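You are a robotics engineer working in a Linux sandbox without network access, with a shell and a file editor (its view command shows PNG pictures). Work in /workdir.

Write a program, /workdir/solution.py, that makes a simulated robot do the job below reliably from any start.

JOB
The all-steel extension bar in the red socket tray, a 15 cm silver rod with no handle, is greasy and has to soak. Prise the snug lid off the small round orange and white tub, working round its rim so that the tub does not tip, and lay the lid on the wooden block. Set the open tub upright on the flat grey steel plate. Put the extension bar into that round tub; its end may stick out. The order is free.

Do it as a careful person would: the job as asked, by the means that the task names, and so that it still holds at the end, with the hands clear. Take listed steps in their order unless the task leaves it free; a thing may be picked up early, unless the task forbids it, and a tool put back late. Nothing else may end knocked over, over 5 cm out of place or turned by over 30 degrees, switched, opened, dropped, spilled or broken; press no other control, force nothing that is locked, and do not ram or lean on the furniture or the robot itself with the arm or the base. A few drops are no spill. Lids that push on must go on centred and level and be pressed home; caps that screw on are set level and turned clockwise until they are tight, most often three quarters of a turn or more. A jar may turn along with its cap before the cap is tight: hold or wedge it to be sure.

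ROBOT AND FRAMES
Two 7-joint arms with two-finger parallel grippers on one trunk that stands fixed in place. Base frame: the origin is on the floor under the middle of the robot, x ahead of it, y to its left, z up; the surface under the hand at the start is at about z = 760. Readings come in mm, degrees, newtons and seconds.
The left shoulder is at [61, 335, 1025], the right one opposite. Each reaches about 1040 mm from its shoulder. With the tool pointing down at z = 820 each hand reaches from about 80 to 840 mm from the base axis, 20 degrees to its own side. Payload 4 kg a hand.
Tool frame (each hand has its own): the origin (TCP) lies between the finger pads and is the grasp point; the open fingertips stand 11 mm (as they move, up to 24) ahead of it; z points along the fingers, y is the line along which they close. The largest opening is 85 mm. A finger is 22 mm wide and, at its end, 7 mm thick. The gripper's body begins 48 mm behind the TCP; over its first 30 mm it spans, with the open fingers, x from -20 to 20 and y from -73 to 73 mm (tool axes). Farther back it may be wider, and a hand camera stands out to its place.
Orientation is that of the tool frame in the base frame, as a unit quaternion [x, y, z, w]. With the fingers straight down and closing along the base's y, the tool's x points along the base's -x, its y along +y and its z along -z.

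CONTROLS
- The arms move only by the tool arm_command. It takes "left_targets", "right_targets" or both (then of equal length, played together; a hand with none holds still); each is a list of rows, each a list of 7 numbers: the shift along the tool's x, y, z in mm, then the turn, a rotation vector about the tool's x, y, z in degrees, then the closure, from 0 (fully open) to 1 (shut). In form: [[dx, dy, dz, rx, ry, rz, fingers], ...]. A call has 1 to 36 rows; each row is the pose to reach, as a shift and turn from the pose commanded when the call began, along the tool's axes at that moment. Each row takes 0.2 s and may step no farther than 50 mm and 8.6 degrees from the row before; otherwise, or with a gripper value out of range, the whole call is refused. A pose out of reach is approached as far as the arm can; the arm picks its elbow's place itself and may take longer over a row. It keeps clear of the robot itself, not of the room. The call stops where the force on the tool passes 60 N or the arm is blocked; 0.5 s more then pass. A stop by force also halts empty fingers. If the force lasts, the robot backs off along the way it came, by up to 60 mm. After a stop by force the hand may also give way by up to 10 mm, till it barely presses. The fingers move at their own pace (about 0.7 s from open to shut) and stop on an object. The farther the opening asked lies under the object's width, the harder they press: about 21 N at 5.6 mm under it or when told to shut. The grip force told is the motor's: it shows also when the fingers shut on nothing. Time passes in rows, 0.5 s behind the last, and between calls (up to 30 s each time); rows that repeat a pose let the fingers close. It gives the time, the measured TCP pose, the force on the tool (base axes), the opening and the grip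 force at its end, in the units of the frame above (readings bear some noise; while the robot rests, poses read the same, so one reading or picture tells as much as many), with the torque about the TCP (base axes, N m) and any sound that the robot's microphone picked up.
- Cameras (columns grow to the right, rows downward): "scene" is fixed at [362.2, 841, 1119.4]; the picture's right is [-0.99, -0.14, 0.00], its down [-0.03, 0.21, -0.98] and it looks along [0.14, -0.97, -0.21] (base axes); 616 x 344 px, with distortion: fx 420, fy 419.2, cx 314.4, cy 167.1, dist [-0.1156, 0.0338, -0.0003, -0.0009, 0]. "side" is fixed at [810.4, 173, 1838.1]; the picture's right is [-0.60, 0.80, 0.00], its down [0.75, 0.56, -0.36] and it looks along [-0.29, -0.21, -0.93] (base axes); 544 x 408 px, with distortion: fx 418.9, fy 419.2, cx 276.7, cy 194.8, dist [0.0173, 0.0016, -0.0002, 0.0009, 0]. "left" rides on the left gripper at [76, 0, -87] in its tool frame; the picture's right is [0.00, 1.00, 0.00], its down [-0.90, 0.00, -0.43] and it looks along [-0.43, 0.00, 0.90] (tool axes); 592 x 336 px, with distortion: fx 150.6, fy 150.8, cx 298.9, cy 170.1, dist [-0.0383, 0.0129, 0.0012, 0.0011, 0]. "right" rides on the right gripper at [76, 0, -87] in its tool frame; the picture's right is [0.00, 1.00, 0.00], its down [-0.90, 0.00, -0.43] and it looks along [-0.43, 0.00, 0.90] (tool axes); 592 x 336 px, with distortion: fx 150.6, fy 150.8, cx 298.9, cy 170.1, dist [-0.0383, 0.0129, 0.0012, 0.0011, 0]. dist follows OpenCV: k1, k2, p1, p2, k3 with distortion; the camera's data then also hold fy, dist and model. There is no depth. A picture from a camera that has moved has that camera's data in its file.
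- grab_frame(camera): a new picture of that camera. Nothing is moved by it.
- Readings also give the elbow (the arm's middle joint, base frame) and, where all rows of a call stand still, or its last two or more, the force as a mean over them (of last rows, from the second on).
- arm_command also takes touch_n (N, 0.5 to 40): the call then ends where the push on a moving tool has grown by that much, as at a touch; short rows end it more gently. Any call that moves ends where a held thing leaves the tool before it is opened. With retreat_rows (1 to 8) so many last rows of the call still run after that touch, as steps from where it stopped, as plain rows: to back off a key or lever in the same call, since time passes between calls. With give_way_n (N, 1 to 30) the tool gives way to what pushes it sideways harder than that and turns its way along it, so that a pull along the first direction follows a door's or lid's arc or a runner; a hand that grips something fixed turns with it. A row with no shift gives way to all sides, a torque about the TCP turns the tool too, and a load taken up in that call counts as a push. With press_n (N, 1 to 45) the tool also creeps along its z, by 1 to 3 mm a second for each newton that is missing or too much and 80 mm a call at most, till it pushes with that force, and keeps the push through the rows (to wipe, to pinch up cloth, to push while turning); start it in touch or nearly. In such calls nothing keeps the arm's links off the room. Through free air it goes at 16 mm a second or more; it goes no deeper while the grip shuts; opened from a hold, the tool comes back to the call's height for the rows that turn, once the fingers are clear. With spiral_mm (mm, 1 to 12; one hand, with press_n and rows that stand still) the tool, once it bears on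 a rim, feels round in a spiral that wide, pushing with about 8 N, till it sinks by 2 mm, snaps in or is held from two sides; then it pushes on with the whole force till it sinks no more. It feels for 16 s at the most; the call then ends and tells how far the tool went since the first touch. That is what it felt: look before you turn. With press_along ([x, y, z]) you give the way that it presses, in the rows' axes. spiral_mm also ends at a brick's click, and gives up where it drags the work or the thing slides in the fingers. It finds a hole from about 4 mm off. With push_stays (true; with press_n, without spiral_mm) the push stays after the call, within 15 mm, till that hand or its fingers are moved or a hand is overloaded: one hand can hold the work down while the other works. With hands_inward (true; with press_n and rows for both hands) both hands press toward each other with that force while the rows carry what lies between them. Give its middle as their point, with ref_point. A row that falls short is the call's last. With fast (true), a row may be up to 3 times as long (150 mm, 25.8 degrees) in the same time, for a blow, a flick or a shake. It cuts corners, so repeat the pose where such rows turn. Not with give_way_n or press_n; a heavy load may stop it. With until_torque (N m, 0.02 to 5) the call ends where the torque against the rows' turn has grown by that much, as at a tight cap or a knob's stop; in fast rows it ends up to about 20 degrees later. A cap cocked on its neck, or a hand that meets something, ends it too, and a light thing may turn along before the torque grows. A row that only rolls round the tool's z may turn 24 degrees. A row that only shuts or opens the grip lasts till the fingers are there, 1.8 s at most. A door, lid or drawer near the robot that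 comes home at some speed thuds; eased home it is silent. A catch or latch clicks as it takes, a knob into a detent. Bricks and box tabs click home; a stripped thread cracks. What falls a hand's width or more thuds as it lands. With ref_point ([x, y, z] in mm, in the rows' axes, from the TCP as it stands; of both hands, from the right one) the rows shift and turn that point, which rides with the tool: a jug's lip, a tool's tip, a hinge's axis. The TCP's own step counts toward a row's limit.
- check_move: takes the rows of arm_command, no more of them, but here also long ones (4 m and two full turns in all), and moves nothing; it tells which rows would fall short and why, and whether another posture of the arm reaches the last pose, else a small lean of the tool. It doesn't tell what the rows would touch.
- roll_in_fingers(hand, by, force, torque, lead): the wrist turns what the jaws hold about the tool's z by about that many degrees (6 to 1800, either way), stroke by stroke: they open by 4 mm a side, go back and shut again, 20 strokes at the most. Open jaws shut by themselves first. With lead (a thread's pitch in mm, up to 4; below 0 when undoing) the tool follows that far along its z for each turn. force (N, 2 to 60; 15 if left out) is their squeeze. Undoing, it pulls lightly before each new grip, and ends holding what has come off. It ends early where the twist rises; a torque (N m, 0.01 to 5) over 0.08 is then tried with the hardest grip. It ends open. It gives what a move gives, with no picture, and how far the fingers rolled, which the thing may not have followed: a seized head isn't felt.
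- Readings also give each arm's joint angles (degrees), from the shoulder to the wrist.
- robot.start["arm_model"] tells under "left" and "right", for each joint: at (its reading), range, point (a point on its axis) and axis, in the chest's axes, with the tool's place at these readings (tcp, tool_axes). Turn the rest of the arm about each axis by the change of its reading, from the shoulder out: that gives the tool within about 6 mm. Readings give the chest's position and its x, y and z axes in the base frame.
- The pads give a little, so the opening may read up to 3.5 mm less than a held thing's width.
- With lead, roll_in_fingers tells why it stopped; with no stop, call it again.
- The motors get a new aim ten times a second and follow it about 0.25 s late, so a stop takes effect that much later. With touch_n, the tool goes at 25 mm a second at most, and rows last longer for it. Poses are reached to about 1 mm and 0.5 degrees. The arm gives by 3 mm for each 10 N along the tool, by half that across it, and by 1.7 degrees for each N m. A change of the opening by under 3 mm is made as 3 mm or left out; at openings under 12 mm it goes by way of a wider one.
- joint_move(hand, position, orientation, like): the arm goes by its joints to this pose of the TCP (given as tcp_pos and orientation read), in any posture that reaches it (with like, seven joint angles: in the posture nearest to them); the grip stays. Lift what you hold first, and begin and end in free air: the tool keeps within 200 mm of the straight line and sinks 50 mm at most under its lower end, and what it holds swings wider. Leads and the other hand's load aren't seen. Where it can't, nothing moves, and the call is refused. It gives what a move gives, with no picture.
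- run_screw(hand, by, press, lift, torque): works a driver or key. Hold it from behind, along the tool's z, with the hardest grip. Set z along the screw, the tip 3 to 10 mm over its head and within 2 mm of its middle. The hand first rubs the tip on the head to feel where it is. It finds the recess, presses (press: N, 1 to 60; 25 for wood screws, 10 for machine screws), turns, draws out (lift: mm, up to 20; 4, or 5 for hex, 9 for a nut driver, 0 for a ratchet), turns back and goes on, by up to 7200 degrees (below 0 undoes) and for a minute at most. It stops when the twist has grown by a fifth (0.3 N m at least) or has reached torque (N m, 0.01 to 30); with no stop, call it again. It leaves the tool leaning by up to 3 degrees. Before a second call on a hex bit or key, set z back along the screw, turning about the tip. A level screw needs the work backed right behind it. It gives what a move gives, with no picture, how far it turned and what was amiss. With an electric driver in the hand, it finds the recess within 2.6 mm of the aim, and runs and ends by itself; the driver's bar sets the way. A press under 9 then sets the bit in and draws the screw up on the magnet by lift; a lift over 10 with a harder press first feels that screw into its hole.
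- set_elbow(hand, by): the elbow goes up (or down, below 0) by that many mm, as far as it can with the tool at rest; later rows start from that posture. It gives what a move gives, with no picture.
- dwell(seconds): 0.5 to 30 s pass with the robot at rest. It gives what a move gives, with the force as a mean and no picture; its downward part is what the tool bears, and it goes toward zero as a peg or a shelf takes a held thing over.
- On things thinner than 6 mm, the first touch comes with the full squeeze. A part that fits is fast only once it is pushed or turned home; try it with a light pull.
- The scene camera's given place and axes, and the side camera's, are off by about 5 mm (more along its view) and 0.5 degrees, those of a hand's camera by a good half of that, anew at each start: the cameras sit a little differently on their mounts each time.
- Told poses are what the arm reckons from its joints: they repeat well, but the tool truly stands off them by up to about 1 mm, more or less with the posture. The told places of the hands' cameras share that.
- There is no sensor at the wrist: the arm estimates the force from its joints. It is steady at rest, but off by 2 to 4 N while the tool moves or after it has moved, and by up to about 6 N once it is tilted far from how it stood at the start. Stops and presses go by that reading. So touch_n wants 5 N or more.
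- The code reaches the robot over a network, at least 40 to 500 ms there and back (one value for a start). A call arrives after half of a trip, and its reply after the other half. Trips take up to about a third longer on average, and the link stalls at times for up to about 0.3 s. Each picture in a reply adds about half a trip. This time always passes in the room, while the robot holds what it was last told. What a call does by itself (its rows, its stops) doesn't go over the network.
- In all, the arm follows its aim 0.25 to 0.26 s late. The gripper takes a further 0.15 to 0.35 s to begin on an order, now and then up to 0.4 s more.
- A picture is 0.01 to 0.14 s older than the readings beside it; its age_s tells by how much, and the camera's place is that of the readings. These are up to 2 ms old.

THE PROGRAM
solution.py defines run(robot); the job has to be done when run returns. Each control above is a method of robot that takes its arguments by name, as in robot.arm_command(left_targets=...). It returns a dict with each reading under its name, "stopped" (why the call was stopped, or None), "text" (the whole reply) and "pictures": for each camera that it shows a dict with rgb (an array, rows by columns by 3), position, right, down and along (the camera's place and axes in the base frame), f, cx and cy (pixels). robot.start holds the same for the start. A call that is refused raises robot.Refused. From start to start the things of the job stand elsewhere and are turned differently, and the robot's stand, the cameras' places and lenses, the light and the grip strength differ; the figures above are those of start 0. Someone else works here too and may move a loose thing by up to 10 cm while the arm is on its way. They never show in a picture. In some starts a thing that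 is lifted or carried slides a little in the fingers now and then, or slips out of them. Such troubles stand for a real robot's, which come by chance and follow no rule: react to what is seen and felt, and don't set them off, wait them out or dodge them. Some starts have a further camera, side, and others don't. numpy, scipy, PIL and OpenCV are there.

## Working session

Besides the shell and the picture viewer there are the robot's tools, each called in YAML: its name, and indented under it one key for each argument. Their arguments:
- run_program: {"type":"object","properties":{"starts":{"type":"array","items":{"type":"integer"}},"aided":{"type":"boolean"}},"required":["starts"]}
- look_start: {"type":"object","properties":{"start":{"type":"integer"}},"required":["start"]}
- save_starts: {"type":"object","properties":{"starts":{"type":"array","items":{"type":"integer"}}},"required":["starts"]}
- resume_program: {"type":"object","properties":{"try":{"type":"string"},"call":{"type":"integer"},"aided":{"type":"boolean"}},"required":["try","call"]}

Start 0 reads:
time_s: 0.0
left_tcp_pos: [347.2, 145.0, 1159.7]
left_orientation: [0.0, 1.0, 0.0, 0.0]
left_contact_force: [0.0, 0.0, 0.0]
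left_ft_torque: [0.0, 0.0, 0.0]
left_opening: 85.3
left_grip_force: 0.0
left_joint angles: [12.7, 4.8, -22.1, 81.1, 1.8, 94.5, 145.4]
left_elbow: [92.9, 328.8, 1443.9]
right_tcp_pos: [365.9, -88.0, 1155.5]
right_orientation: [0.001, 1.0, -0.001, -0.001]
right_contact_force: [0.0, 0.0, 0.0]
right_ft_torque: [0.0, 0.0, 0.0]
right_opening: 85.3
right_grip_force: 0.0
right_joint angles: [33.4, 10.8, -6.1, 74.4, 1.1, 95.0, 140.6]
right_elbow: [128.1, -291.0, 1437.9]
chest position: [-0.1, -0.0, 1024.9]
chest axes: [[1.0, -0.0002, 0.0], [0.0002, 1.0, 0.0], [0.0, 0.0, 1.0]]
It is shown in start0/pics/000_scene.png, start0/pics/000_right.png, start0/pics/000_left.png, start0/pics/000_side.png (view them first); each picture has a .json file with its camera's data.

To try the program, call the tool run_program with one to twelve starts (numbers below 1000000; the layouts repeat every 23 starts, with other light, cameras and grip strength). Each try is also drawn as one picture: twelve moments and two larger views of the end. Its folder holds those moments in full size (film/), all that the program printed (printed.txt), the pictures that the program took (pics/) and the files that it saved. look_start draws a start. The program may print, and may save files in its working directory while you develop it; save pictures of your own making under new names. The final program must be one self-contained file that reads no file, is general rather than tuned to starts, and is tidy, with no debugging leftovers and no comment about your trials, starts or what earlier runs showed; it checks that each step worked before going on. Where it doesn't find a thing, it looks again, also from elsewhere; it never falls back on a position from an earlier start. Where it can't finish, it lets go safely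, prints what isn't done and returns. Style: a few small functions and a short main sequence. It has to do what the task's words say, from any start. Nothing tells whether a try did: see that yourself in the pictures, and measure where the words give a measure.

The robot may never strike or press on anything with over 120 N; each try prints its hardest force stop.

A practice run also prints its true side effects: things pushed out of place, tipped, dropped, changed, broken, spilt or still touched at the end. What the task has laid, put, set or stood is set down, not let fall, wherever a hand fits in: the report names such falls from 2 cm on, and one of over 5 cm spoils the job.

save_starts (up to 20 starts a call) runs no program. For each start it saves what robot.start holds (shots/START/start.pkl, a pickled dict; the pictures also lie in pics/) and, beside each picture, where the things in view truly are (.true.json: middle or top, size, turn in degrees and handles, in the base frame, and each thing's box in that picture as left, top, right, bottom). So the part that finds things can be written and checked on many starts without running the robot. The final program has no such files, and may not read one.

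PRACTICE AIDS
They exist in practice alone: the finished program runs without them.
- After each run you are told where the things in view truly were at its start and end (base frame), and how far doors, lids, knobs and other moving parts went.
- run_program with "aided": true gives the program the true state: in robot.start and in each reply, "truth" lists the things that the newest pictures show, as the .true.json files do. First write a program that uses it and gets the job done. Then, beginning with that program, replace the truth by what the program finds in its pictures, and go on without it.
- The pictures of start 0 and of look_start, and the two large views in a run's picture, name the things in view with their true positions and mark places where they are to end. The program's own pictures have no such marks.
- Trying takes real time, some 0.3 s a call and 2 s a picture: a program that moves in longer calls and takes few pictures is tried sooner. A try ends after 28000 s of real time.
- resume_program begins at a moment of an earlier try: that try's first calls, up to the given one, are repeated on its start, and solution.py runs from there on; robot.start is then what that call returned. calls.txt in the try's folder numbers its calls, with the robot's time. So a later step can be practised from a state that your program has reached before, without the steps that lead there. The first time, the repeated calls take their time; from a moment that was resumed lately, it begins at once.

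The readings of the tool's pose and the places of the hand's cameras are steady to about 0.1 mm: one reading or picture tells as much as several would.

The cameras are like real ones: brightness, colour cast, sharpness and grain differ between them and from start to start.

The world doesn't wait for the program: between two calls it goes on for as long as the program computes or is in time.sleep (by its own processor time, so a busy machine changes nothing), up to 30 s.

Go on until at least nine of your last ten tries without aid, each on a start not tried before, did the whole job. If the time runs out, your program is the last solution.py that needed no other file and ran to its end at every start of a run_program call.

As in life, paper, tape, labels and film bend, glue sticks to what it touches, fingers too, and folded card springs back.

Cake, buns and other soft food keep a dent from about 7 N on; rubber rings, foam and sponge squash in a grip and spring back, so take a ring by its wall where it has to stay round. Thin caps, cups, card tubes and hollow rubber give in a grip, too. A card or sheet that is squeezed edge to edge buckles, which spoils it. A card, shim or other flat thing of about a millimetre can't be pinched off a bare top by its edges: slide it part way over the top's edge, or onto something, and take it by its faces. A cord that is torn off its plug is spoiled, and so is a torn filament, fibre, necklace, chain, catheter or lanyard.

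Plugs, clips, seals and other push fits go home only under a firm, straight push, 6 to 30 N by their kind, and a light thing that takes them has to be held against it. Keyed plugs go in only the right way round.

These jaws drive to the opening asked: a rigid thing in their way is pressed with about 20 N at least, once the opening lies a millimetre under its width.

```bash
cd /workdir; ls -laR . | head -60; cat start0/pics/*.json
```

```text
.:
total 16
drwxr-xr-x  4 agent agent 4096 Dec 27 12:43 .
drwxr-xr-x 22 root  root  4096 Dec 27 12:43 ..
drwxr-xr-x  2 agent agent 4096 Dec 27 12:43 pics
drwxr-xr-x  3 agent agent 4096 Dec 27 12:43 start0

./pics:
total 8
drwxr-xr-x 2 agent agent 4096 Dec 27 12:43 .
drwxr-xr-x 4 agent agent 4096 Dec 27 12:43 ..

./start0:
total 12
drwxr-xr-x 3 agent agent 4096 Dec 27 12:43 .
drwxr-xr-x 4 agent agent 4096 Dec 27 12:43 ..
drwxr-xr-x 2 agent agent 4096 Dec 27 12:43 pics

./start0/pics:
total 1252
drwxr-xr-x 2 agent agent   4096 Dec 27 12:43 .
drwxr-xr-x 3 agent agent   4096 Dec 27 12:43 ..
-rw-r--r-- 1 agent agent    268 Jan  1  1970 000_left.json
-rw-r--r-- 1 agent agent 272007 Jan  1  1970 000_left.png
-rw-r--r-- 1 agent agent    271 Jan  1  1970 000_right.json
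-rw-r--r-- 1 agent agent 320804 Jan  1  1970 000_right.png
-rw-r--r-- 1 agent agent    274 Jan  1  1970 000_scene.json
-rw-r--r-- 1 agent agent 295255 Jan  1  1970 000_scene.png
-rw-r--r-- 1 agent agent    274 Jan  1  1970 000_side.json
-rw-r--r-- 1 agent agent 359270 Jan  1  1970 000_side.png
{"position": [271.0, 144.3, 1246.2], "right": [-0.0028, 1.0, 0.0], "down": [0.9022, 0.0025, 0.4314], "along": [0.4314, 0.0013, -0.9022], "f": 150.6, "cx": 298.9, "cy": 170.1, "fy": 150.8, "dist": [-0.0383, 0.0129, 0.0012, 0.0011, 0], "model": "radial", "age_s": 0.046}{"position": [290.0, -87.0, 1242.4], "right": [-0.0009, 1.0, -0.0013], "down": [0.9033, 0.0014, 0.429], "along": [0.429, -0.0008, -0.9033], "f": 150.6, "cx": 298.9, "cy": 170.1, "fy": 150.8, "dist": [-0.0383, 0.0129, 0.0012, 0.0011, 0], "model": "radial", "age_s": 0.031}{"position": [362.2, 841.0, 1119.4], "right": [-0.9902, -0.14, 0.0], "down": [-0.029, 0.2054, -0.9782], "along": [0.1369, -0.9686, -0.2074], "f": 420.0, "cx": 314.4, "cy": 167.1, "fy": 419.2, "dist": [-0.1156, 0.0338, -0.0003, -0.0009, 0], "model": "radial", "age_s": 0.035}{"position": [810.4, 173.0, 1838.1], "right": [-0.5999, 0.8001, 0.0], "down": [0.7474, 0.5604, -0.3569], "along": [-0.2856, -0.2141, -0.9341], "f": 418.9, "cx": 276.7, "cy": 194.8, "fy": 419.2, "dist": [0.0173, 0.0016, -0.0002, 0.0009, 0], "model": "radial", "age_s": 0.039}
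```

View /workdir/start0/pics/000_scene.png

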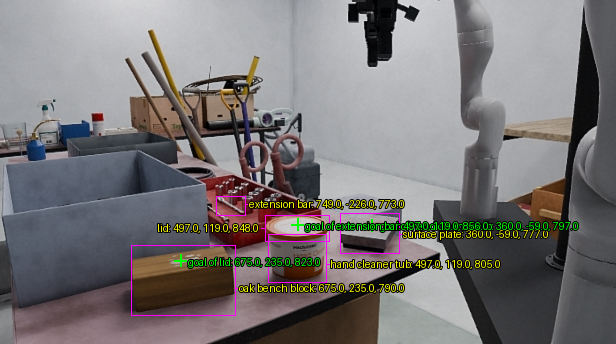

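View /workdir/start0/pics/000_side.png

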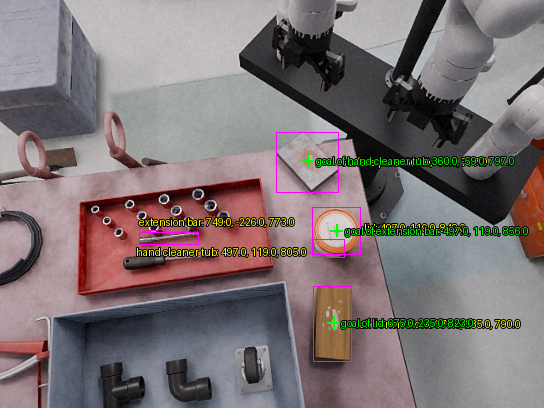

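View /workdir/start0/pics/000_left.png

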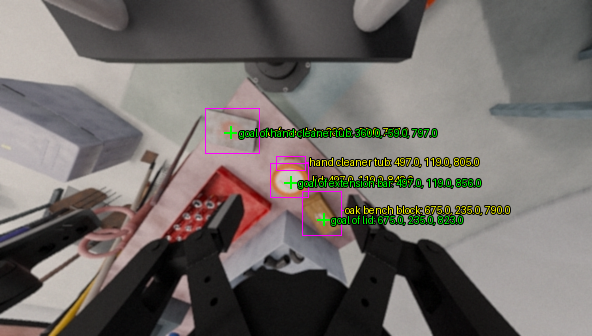

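View /workdir/start0/pics/000_right.png

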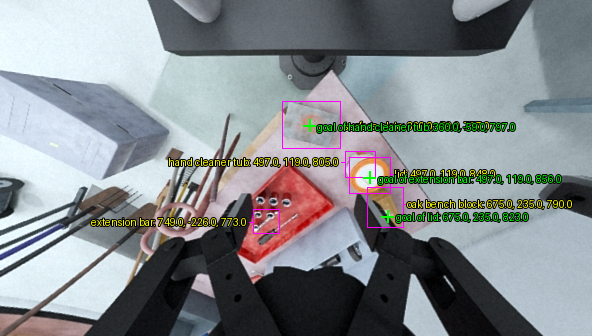

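save_starts:
  starts: [0,1,2,3,4,5,6,7,8,9,10,11]

```text
shots/0: start.pkl, pics/000_scene.true.json, pics/000_right.true.json, pics/000_left.true.json, pics/000_side.true.json
shots/1: start.pkl, pics/000_scene.true.json, pics/000_right.true.json, pics/000_left.true.json, pics/000_side.true.json
shots/2: start.pkl, pics/000_scene.true.json, pics/000_right.true.json, pics/000_left.true.json, pics/000_side.true.json
shots/3: start.pkl, pics/000_scene.true.json, pics/000_right.true.json, pics/000_left.true.json, pics/000_side.true.json
shots/4: start.pkl, pics/000_scene.true.json, pics/000_right.true.json, pics/000_left.true.json, pics/000_side.true.json
shots/5: start.pkl, pics/000_scene.true.json, pics/000_right.true.json, pics/000_left.true.json, pics/000_side.true.json
shots/6: start.pkl, pics/000_scene.true.json, pics/000_right.true.json, pics/000_left.true.json, pics/000_side.true.json
shots/7: start.pkl, pics/000_scene.true.json, pics/000_right.true.json, pics/000_left.true.json, pics/000_side.true.json
shots/8: start.pkl, pics/000_scene.true.json, pics/000_right.true.json, pics/000_left.true.json, pics/000_side.true.json
shots/9: start.pkl, pics/000_scene.true.json, pics/000_right.true.json, pics/000_left.true.json, pics/000_side.true.json
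shots/10: start.pkl, pics/000_scene.true.json, pics/000_right.true.json, pics/000_left.true.json, pics/000_side.true.json
shots/11: start.pkl, pics/000_scene.true.json, pics/000_right.true.json, pics/000_left.true.json, pics/000_side.true.json
```

```bash
cd /workdir; python3 -c "import sys, numpy, scipy, cv2, PIL; print(sys.version, numpy.__version__, scipy.__version__, cv2.__version__, PIL.__version__)"; nproc; free -g; pip list 2>/dev/null
```

```text
3.13.15 (main, Aug  5 2026, 12:25:43) [GCC 15.3.0] 2.3.5 1.16.1 4.12.0 12.3.0
2
               total        used        free      shared  buff/cache   available
Mem:               3           0           3           0           0           3
Swap:              0           0           0
```

```bash
cd /workdir; ls -R shots/0; cat shots/0/pics/000_side.true.json; echo; python3 -c "
import pickle
d=pickle.load(open('shots/0/start.pkl','rb'))
for k,v in d.items():
    if k=='pictures':
        for c,p in v.items(): print(c,{kk:(vv if kk!='rgb' else vv.shape) for kk,vv in p.items()})
    else: print(k,':',v)
"
```

```text
shots/0:
pics
start.pkl

shots/0/pics:
000_left.json
000_left.png
000_left.true.json
000_right.json
000_right.png
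000_right.true.json
000_scene.json
000_scene.png
000_scene.true.json
000_side.json
000_side.png
000_side.true.json
{"time_s": 0.0, "things": [{"name": "lid", "centre": [497.0, 119.0, 848.0], "size": [118.0, 118.0, 10.0], "yaw": -132.0, "tilt": 0, "foot_top_z": [843.0, 853.0], "box": [312, 207, 360, 254]}, {"name": "oak bench block", "centre": [675.0, 235.0, 790.0], "size": [160.0, 80.0, 60.0], "yaw": 32.0, "tilt": 0, "foot_top_z": [760.0, 820.0], "box": [313, 286, 351, 361]}, {"name": "hand cleaner tub", "centre": [497.0, 119.0, 805.0], "size": [110.0, 110.0, 89.0], "yaw": -132.0, "tilt": 0, "foot_top_z": [760.0, 849.0], "box": [313, 239, 344, 257]}, {"name": "surface plate", "centre": [360.0, -59.0, 777.0], "size": [150.0, 100.0, 34.0], "yaw": -104.0, "tilt": 0, "foot_top_z": [760.0, 794.0], "box": [276, 132, 338, 192]}, {"name": "extension bar", "centre": [749.0, -226.0, 773.0], "size": [150.0, 18.0, 19.0], "yaw": 135.0, "tilt": 0, "foot_top_z": [764.0, 783.0], "box": [139, 232, 198, 244]}]}
stopped : None
text : time_s: 0.0
left_tcp_pos: [347.2, 145.0, 1159.7]
left_orientation: [0.0, 1.0, 0.0, 0.0]
left_contact_force: [0.0, 0.0, 0.0]
left_ft_torque: [0.0, 0.0, 0.0]
left_opening: 85.3
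left_grip_force: 0.0
left_joint angles: [12.7, 4.8, -22.1, 81.1, 1.8, 94.5, 145.4]
left_elbow: [92.9, 328.8, 1443.9]
right_tcp_pos: [365.9, -88.0, 1155.5]
right_orientation: [0.001, 1.0, -0.001, -0.001]
right_contact_force: [0.0, 0.0, 0.0]
right_ft_torque: [0.0, 0.0, 0.0]
right_opening: 85.3
right_grip_force: 0.0
right_joint angles: [33.4, 10.8, -6.1, 74.4, 1.1, 95.0, 140.6]
right_elbow: [128.1, -291.0, 1437.9]
chest position: [-0.1, -0.0, 1024.9]
chest axes: [[1.0, -0.0002, 0.0], [0.0002, 1.0, 0.0], [0.0, 0.0, 1.0]]
time_s : 0.0
left_tcp_pos : [347.2, 145.0, 1159.7]
left_orientation : [0.0, 1.0, 0.0, 0.0]
left_contact_force : [0.0, 0.0, 0.0]
left_ft_torque : [0.0, 0.0, 0.0]
left_opening : 85.3
left_grip_force : 0.0
left_joint angles : [12.7, 4.8, -22.1, 81.1, 1.8, 94.5, 145.4]
left_elbow : [92.9, 328.8, 1443.9]
right_tcp_pos : [365.9, -88.0, 1155.5]
right_orientation : [0.001, 1.0, -0.001, -0.001]
right_contact_force : [0.0, 0.0, 0.0]
right_ft_torque : [0.0, 0.0, 0.0]
right_opening : 85.3
right_grip_force : 0.0
right_joint angles : [33.4, 10.8, -6.1, 74.4, 1.1, 95.0, 140.6]
right_elbow : [128.1, -291.0, 1437.9]
chest position : [-0.1, -0.0, 1024.9]
chest axes : [[1.0, -0.0002, 0.0], [0.0002, 1.0, 0.0], [0.0, 0.0, 1.0]]
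scene {'position': array([ 362.2,  841. , 1119.4]), 'right': array([-0.9902, -0.14  ,  0.    ]), 'down': array([-0.029 ,  0.2054, -0.9782]), 'along': array([ 0.1369, -0.9686, -0.2074]), 'f': 420.0, 'cx': 314.4, 'cy': 167.1, 'fy': 419.2, 'dist': array([-0.1156,  0.0338, -0.0003, -0.0009,  0.    ]), 'model': 'radial', 'age_s': 0.035, 'rgb': (344, 616, 3)}
right {'position': array([ 290. ,  -87. , 1242.4]), 'right': array([-9.0e-04,  1.0e+00, -1.3e-03]), 'down': array([0.9033, 0.0014, 0.429 ]), 'along': array([ 4.290e-01, -8.000e-04, -9.033e-01]), 'f': 150.6, 'cx': 298.9, 'cy': 170.1, 'fy': 150.8, 'dist': array([-0.0383,  0.0129,  0.0012,  0.0011,  0.    ]), 'model': 'radial', 'age_s': 0.031, 'rgb': (336, 592, 3)}
left {'position': array([ 271. ,  144.3, 1246.2]), 'right': array([-0.0028,  1.    ,  0.    ]), 'down': array([0.9022, 0.0025, 0.4314]), 'along': array([ 0.4314,  0.0013, -0.9022]), 'f': 150.6, 'cx': 298.9, 'cy': 170.1, 'fy': 150.8, 'dist': array([-0.0383,  0.0129,  0.0012,  0.0011,  0.    ]), 'model': 'radial', 'age_s': 0.046, 'rgb': (336, 592, 3)}
side {'position': array([ 810.4,  173. , 1838.1]), 'right': array([-0.5999,  0.8001,  0.    ]), 'down': array([ 0.7474,  0.5604, -0.3569]), 'along': array([-0.2856, -0.2141, -0.9341]), 'f': 418.9, 'cx': 276.7, 'cy': 194.8, 'fy': 419.2, 'dist': array([ 0.0173,  0.0016, -0.0002,  0.0009,  0.    ]), 'model': 'radial', 'age_s': 0.039, 'rgb': (408, 544, 3)}
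arm_model : {'left': {'at': [12.74, 4.76, -22.09, 81.07, 1.82, 94.5, 145.37], 'range': [[-175.0, 175.0], [-126.0, 126.0], [-175.0, 175.0], [2.0, 145.0], [-175.0, 175.0], [-117.0, 117.0], [-175.0, 175.0]], 'point': [[60.0, 330.0, -128.4], [61.2, 335.2, 0.0], [79.6, 337.6, 209.7], [93.0, 328.5, 419.5], [260.4, 205.3, 436.1], [347.2, 145.1, 444.4], [347.2, 145.0, 277.0]], 'axis': [[0.0, 0.0, -1.0], [0.2204, 0.9754, 0.0], [0.081, -0.0183, 0.9965], [0.5698, 0.8212, -0.0312], [0.8204, -0.5663, 0.0787], [0.568, 0.823, 0.0004], [0.0004, 0.0001, -1.0]], 'slides': [False, False, False, False, False, False, False], 'tcp': [347.3, 145.0, 134.9], 'tool_axes': [[-1.0, -0.0003, -0.0004], [-0.0003, 1.0, 0.0001], [0.0004, 0.0001, -1.0]]}, 'right': {'at': [33.41, 10.85, -6.12, 74.37, 1.12, 94.98, 140.58], 'range': [[-175.0, 175.0], [-126.0, 126.0], [-175.0, 175.0], [2.0, 145.0], [-175.0, 175.0], [-117.0, 117.0], [-175.0, 175.0]], 'point': [[60.0, -330.0, -128.4], [63.0, -334.5, 0.0], [99.5, -318.0, 206.6], [128.5, -291.3, 413.4], [285.1, -154.7, 431.1], [366.6, -87.7, 440.0], [366.2, -87.7, 272.6]], 'axis': [[0.0, 0.0, 1.0], [-0.5507, 0.8347, 0.0], [-0.1571, -0.1036, -0.9821], [-0.635, 0.7723, 0.0201], [-0.7707, -0.6315, -0.0843], [-0.6338, 0.7735, 0.0006], [0.0022, 0.0011, 1.0]], 'slides': [False, False, False, False, False, False, False], 'tcp': [365.8, -87.9, 130.5], 'tool_axes': [[-1.0, 0.0016, 0.0022], [0.0016, 1.0, -0.0011], [-0.0022, -0.0011, -1.0]]}}
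```

```bash
cd /workdir; mkdir -p dev v; cat > dev/common.py <<'EOF'
import pickle, json, glob, os
import numpy as np, cv2
from PIL import Image
def load(s):
    return pickle.load(open(f'/workdir/shots/{s}/start.pkl','rb'))
def truth(s):
    T={}
    for f in glob.glob(f'/workdir/shots/{s}/pics/*.true.json'):
        for t in json.load(open(f))['things']:
            T[t['name']]=t
    return T
def starts():
    return sorted(int(x) for x in os.listdir('/workdir/shots'))
def montage(ims, cols, path, scale=1):
    h=max(i.shape[0] for i in ims); w=max(i.shape[1] for i in ims)
    rows=(len(ims)+cols-1)//cols
    M=np.zeros((rows*h,cols*w,3),np.uint8)
    for k,i in enumerate(ims):
        if i.ndim==2: i=np.dstack([i]*3)
        r,c=divmod(k,cols); M[r*h:r*h+i.shape[0],c*w:c*w+i.shape[1]]=i
    if scale!=1: M=cv2.resize(M,None,fx=scale,fy=scale,interpolation=cv2.INTER_CUBIC if scale>1 else cv2.INTER_AREA)
    Image.fromarray(M).save(path)
def label(im,t):
    im=np.ascontiguousarray(im).copy()
    cv2.putText(im,str(t),(4,16),cv2.FONT_HERSHEY_SIMPLEX,0.55,(0,0,0),3); cv2.putText(im,str(t),(4,16),cv2.FONT_HERSHEY_SIMPLEX,0.55,(255,255,0),1)
    return im
EOF
cd dev; python3 -c "
from common import *
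for s in starts():
    d=load(s);T=truth(s)
    print(s,list(d['pictures']),d['left_tcp_pos'],d['right_tcp_pos'],d['chest position'], d['pictures']['scene']['position'], d['pictures']['left']['f'], d['pictures']['left']['rgb'].shape)
    for n in sorted(T): t=T[n]; print('    ',n,t['centre'],t['size'],t['yaw'],t['foot_top_z'])
for c in ['scene','side','left','right']:
    montage([label(load(s)['pictures'][c]['rgb'],s) for s in starts() if c in load(s)['pictures']],3,f'/workdir/v/m_{c}.png')
"
```

```text
0 ['scene', 'right', 'left', 'side'] [347.2, 145.0, 1159.7] [365.9, -88.0, 1155.5] [-0.1, -0.0, 1024.9] [ 362.2  841.  1119.4] 150.6 (336, 592, 3)
     extension bar [749.0, -226.0, 773.0] [150.0, 18.0, 19.0] 135.0 [764.0, 783.0]
     hand cleaner tub [497.0, 119.0, 805.0] [110.0, 110.0, 89.0] -132.0 [760.0, 849.0]
     lid [497.0, 119.0, 848.0] [118.0, 118.0, 10.0] -132.0 [843.0, 853.0]
     oak bench block [675.0, 235.0, 790.0] [160.0, 80.0, 60.0] 32.0 [760.0, 820.0]
     surface plate [360.0, -59.0, 777.0] [150.0, 100.0, 34.0] -104.0 [760.0, 794.0]
1 ['scene', 'right', 'left', 'side'] [475.7, 262.7, 1081.2] [443.6, -119.3, 1088.9] [-0.0, -0.1, 1024.8] [ 531.1 -945.  1203.1] 150.6 (336, 592, 3)
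     drive socket [682.0, -293.0, 784.0] [28.0, 26.0, 41.0] 45.0 [764.0, 805.0]
     extension bar [750.0, -226.0, 773.0] [150.0, 18.0, 19.0] 135.0 [764.0, 783.0]
     hand cleaner tub [507.0, 168.0, 805.0] [110.0, 110.0, 89.0] 62.0 [760.0, 849.0]
     lid [507.0, 168.0, 848.0] [118.0, 118.0, 10.0] 62.0 [843.0, 853.0]
     oak bench block [706.0, 387.0, 790.0] [160.0, 80.0, 60.0] 53.0 [760.0, 820.0]
     socket tray [735.0, -212.0, 782.0] [240.0, 480.0, 45.0] 45.0 [760.0, 805.0]
     surface plate [329.0, -12.0, 777.0] [150.0, 100.0, 34.0] -117.0 [760.0, 794.0]
2 ['scene', 'right', 'left', 'side'] [442.1, 127.3, 1113.8] [389.3, -244.6, 1128.8] [-0.0, 0.2, 1025.0] [  83.9 -809.3 1261.7] 150.6 (336, 592, 3)
     castor wheel [610.0, 220.0, 816.0] [100.0, 80.0, 102.0] 89.0 [765.0, 867.0]
     drive socket [640.0, -153.0, 786.0] [34.0, 32.0, 45.0] 90.0 [764.0, 809.0]
     extension bar [790.0, -130.0, 773.0] [150.0, 18.0, 19.0] -180.0 [764.0, 783.0]
     grey tub [760.0, 220.0, 840.0] [340.0, 500.0, 160.0] 90.0 [760.0, 920.0]
     hand cleaner tub [304.0, -48.0, 805.0] [110.0, 110.0, 89.0] 106.0 [760.0, 849.0]
     lid [304.0, -48.0, 848.0] [118.0, 118.0, 10.0] 106.0 [843.0, 853.0]
     oak bench block [320.0, 288.0, 790.0] [160.0, 80.0, 60.0] 28.0 [760.0, 820.0]
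     surface plate [333.0, -267.0, 777.0] [150.0, 100.0, 34.0] -86.0 [760.0, 794.0]
3 ['scene', 'right', 'left', 'side'] [507.6, 414.9, 1067.7] [449.2, -96.4, 1128.6] [-0.0, -0.1, 1024.8] [ 233.9 -854.5 1192.9] 150.6 (336, 592, 3)
     drive socket [687.0, -247.0, 785.0] [29.0, 27.0, 42.0] 45.0 [764.0, 806.0]
     extension bar [749.0, -226.0, 773.0] [150.0, 18.0, 19.0] 135.0 [764.0, 783.0]
     hand cleaner tub [610.0, 249.0, 805.0] [110.0, 110.0, 89.0] -146.0 [760.0, 849.0]
     lid [610.0, 249.0, 848.0] [118.0, 118.0, 10.0] -146.0 [843.0, 853.0]
     oak bench block [704.0, 399.0, 790.0] [160.0, 80.0, 60.0] 52.0 [760.0, 820.0]
     surface plate [335.0, -6.0, 777.0] [150.0, 100.0, 34.0] -11.0 [760.0, 794.0]
4 ['scene', 'right', 'left', 'side'] [442.1, 387.7, 1119.3] [373.2, -43.2, 1151.9] [-0.1, -0.1, 1024.8] [ 337.5 -795.3 1116.9] 150.6 (336, 592, 3)
     extension bar [785.0, -191.0, 773.0] [150.0, 18.0, 19.0] 135.0 [764.0, 783.0]
     hand cleaner tub [522.0, 221.0, 805.0] [110.0, 110.0, 89.0] -130.0 [760.0, 849.0]
     lid [522.0, 221.0, 848.0] [118.0, 118.0, 10.0] -130.0 [843.0, 853.0]
     oak bench block [671.0, 373.0, 790.0] [160.0, 80.0, 60.0] -132.0 [760.0, 820.0]
     surface plate [415.0, 69.0, 777.0] [150.0, 100.0, 34.0] 136.0 [760.0, 794.0]
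5 ['scene', 'right', 'left', 'side'] [405.3, 217.3, 1091.9] [442.3, -125.2, 1133.8] [-0.2, 0.1, 1024.8] [ 626.   861.  1368.1] 150.6 (336, 592, 3)
     drive socket [619.0, -301.0, 786.0] [31.0, 30.0, 43.0] 45.0 [764.0, 807.0]
     extension bar [749.0, -297.0, 773.0] [150.0, 18.0, 19.0] 135.0 [764.0, 783.0]
     hand cleaner tub [624.0, 148.0, 805.0] [110.0, 110.0, 89.0] 67.0 [760.0, 849.0]
     lid [624.0, 148.0, 848.0] [118.0, 118.0, 10.0] 67.0 [843.0, 853.0]
     oak bench block [727.0, 346.0, 790.0] [160.0, 80.0, 60.0] -28.0 [760.0, 820.0]
     surface plate [344.0, -66.0, 777.0] [150.0, 100.0, 34.0] -134.0 [760.0, 794.0]
6 ['scene', 'right', 'left', 'side'] [476.1, 260.8, 1063.2] [451.5, -86.0, 1077.1] [-0.0, -0.0, 1024.8] [ 543.6  906.6 1133. ] 150.6 (336, 592, 3)
     drive socket [718.0, -258.0, 784.0] [28.0, 26.0, 41.0] 45.0 [764.0, 805.0]
     extension bar [785.0, -191.0, 773.0] [150.0, 18.0, 19.0] 135.0 [764.0, 783.0]
     hand cleaner tub [520.0, 147.0, 805.0] [110.0, 110.0, 89.0] 62.0 [760.0, 849.0]
     lid [520.0, 147.0, 848.0] [118.0, 118.0, 10.0] 62.0 [843.0, 853.0]
     oak bench block [682.0, 254.0, 790.0] [160.0, 80.0, 60.0] -23.0 [760.0, 820.0]
     surface plate [359.0, 52.0, 777.0] [150.0, 100.0, 34.0] -134.0 [760.0, 794.0]
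7 ['scene', 'right', 'left', 'side'] [395.3, 235.3, 1147.1] [374.2, -37.2, 1040.1] [-0.1, -0.0, 1024.7] [ 456.6  873.4 1268.7] 150.6 (336, 592, 3)
     drive socket [691.0, -200.0, 785.0] [30.0, 29.0, 42.0] 45.0 [764.0, 806.0]
     extension bar [749.0, -226.0, 773.0] [150.0, 18.0, 19.0] 135.0 [764.0, 783.0]
     hand cleaner tub [523.0, 237.0, 805.0] [110.0, 110.0, 89.0] 112.0 [760.0, 849.0]
     lid [523.0, 237.0, 848.0] [118.0, 118.0, 10.0] 112.0 [843.0, 853.0]
     oak bench block [758.0, 300.0, 790.0] [160.0, 80.0, 60.0] 48.0 [760.0, 820.0]
     surface plate [438.0, 38.0, 777.0] [150.0, 100.0, 34.0] -30.0 [760.0, 794.0]
8 ['scene', 'right', 'left', 'side'] [472.3, 269.0, 1095.9] [437.0, -143.9, 1081.6] [0.0, -0.0, 1024.7] [ 355.7 -828.9 1358.6] 150.6 (336, 592, 3)
     drive socket [718.0, -258.0, 784.0] [28.0, 26.0, 41.0] 45.0 [764.0, 805.0]
     extension bar [785.0, -191.0, 773.0] [150.0, 18.0, 19.0] 135.0 [764.0, 783.0]
     hand cleaner tub [534.0, 131.0, 805.0] [110.0, 110.0, 89.0] 67.0 [760.0, 849.0]
     lid [534.0, 131.0, 848.0] [118.0, 118.0, 10.0] 67.0 [843.0, 853.0]
     oak bench block [665.0, 348.0, 790.0] [160.0, 80.0, 60.0] -6.0 [760.0, 820.0]
     surface plate [352.0, 20.0, 777.0] [150.0, 100.0, 34.0] -145.0 [760.0, 794.0]
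9 ['scene', 'right', 'left', 'side'] [404.9, 219.1, 1106.1] [451.6, -87.0, 1111.7] [0.1, 0.1, 1024.7] [ 445.4  839.7 1345. ] 150.6 (336, 592, 3)
     drive socket [687.0, -247.0, 785.0] [29.0, 27.0, 42.0] 45.0 [764.0, 806.0]
     extension bar [749.0, -226.0, 773.0] [150.0, 18.0, 19.0] 135.0 [764.0, 783.0]
     hand cleaner tub [545.0, 200.0, 805.0] [110.0, 110.0, 89.0] 155.0 [760.0, 849.0]
     lid [545.0, 200.0, 848.0] [118.0, 118.0, 10.0] 155.0 [843.0, 853.0]
     oak bench block [692.0, 302.0, 790.0] [160.0, 80.0, 60.0] -24.0 [760.0, 820.0]
     surface plate [344.0, 1.0, 777.0] [150.0, 100.0, 34.0] -173.0 [760.0, 794.0]
10 ['scene', 'right', 'left', 'side'] [420.6, 185.7, 1127.7] [448.1, -102.7, 1080.7] [0.1, 0.0, 1024.7] [-152.8  901.9 1245.1] 150.6 (336, 592, 3)
     drive socket [722.0, -282.0, 785.0] [29.0, 27.0, 42.0] 45.0 [764.0, 806.0]
     extension bar [785.0, -262.0, 773.0] [150.0, 18.0, 19.0] 135.0 [764.0, 783.0]
     hand cleaner tub [561.0, 149.0, 805.0] [110.0, 110.0, 89.0] -175.0 [760.0, 849.0]
     lid [561.0, 149.0, 848.0] [118.0, 118.0, 10.0] -175.0 [843.0, 853.0]
     oak bench block [738.0, 238.0, 790.0] [160.0, 80.0, 60.0] 134.0 [760.0, 820.0]
     surface plate [423.0, -26.0, 777.0] [150.0, 100.0, 34.0] -32.0 [760.0, 794.0]
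11 ['scene', 'right', 'left', 'side'] [428.1, 169.0, 1110.0] [344.5, -151.8, 1162.7] [-0.2, -0.0, 1024.8] [ 206.5  825.8 1274. ] 150.6 (336, 592, 3)
     extension bar [714.0, -262.0, 773.0] [150.0, 18.0, 19.0] 135.0 [764.0, 783.0]
     hand cleaner tub [462.0, 74.0, 805.0] [110.0, 110.0, 89.0] 42.0 [760.0, 849.0]
     lid [462.0, 74.0, 848.0] [118.0, 118.0, 10.0] 42.0 [843.0, 853.0]
     oak bench block [689.0, 361.0, 790.0] [160.0, 80.0, 60.0] 118.0 [760.0, 820.0]
     surface plate [351.0, -119.0, 777.0] [150.0, 100.0, 34.0] 135.0 [760.0, 794.0]
```

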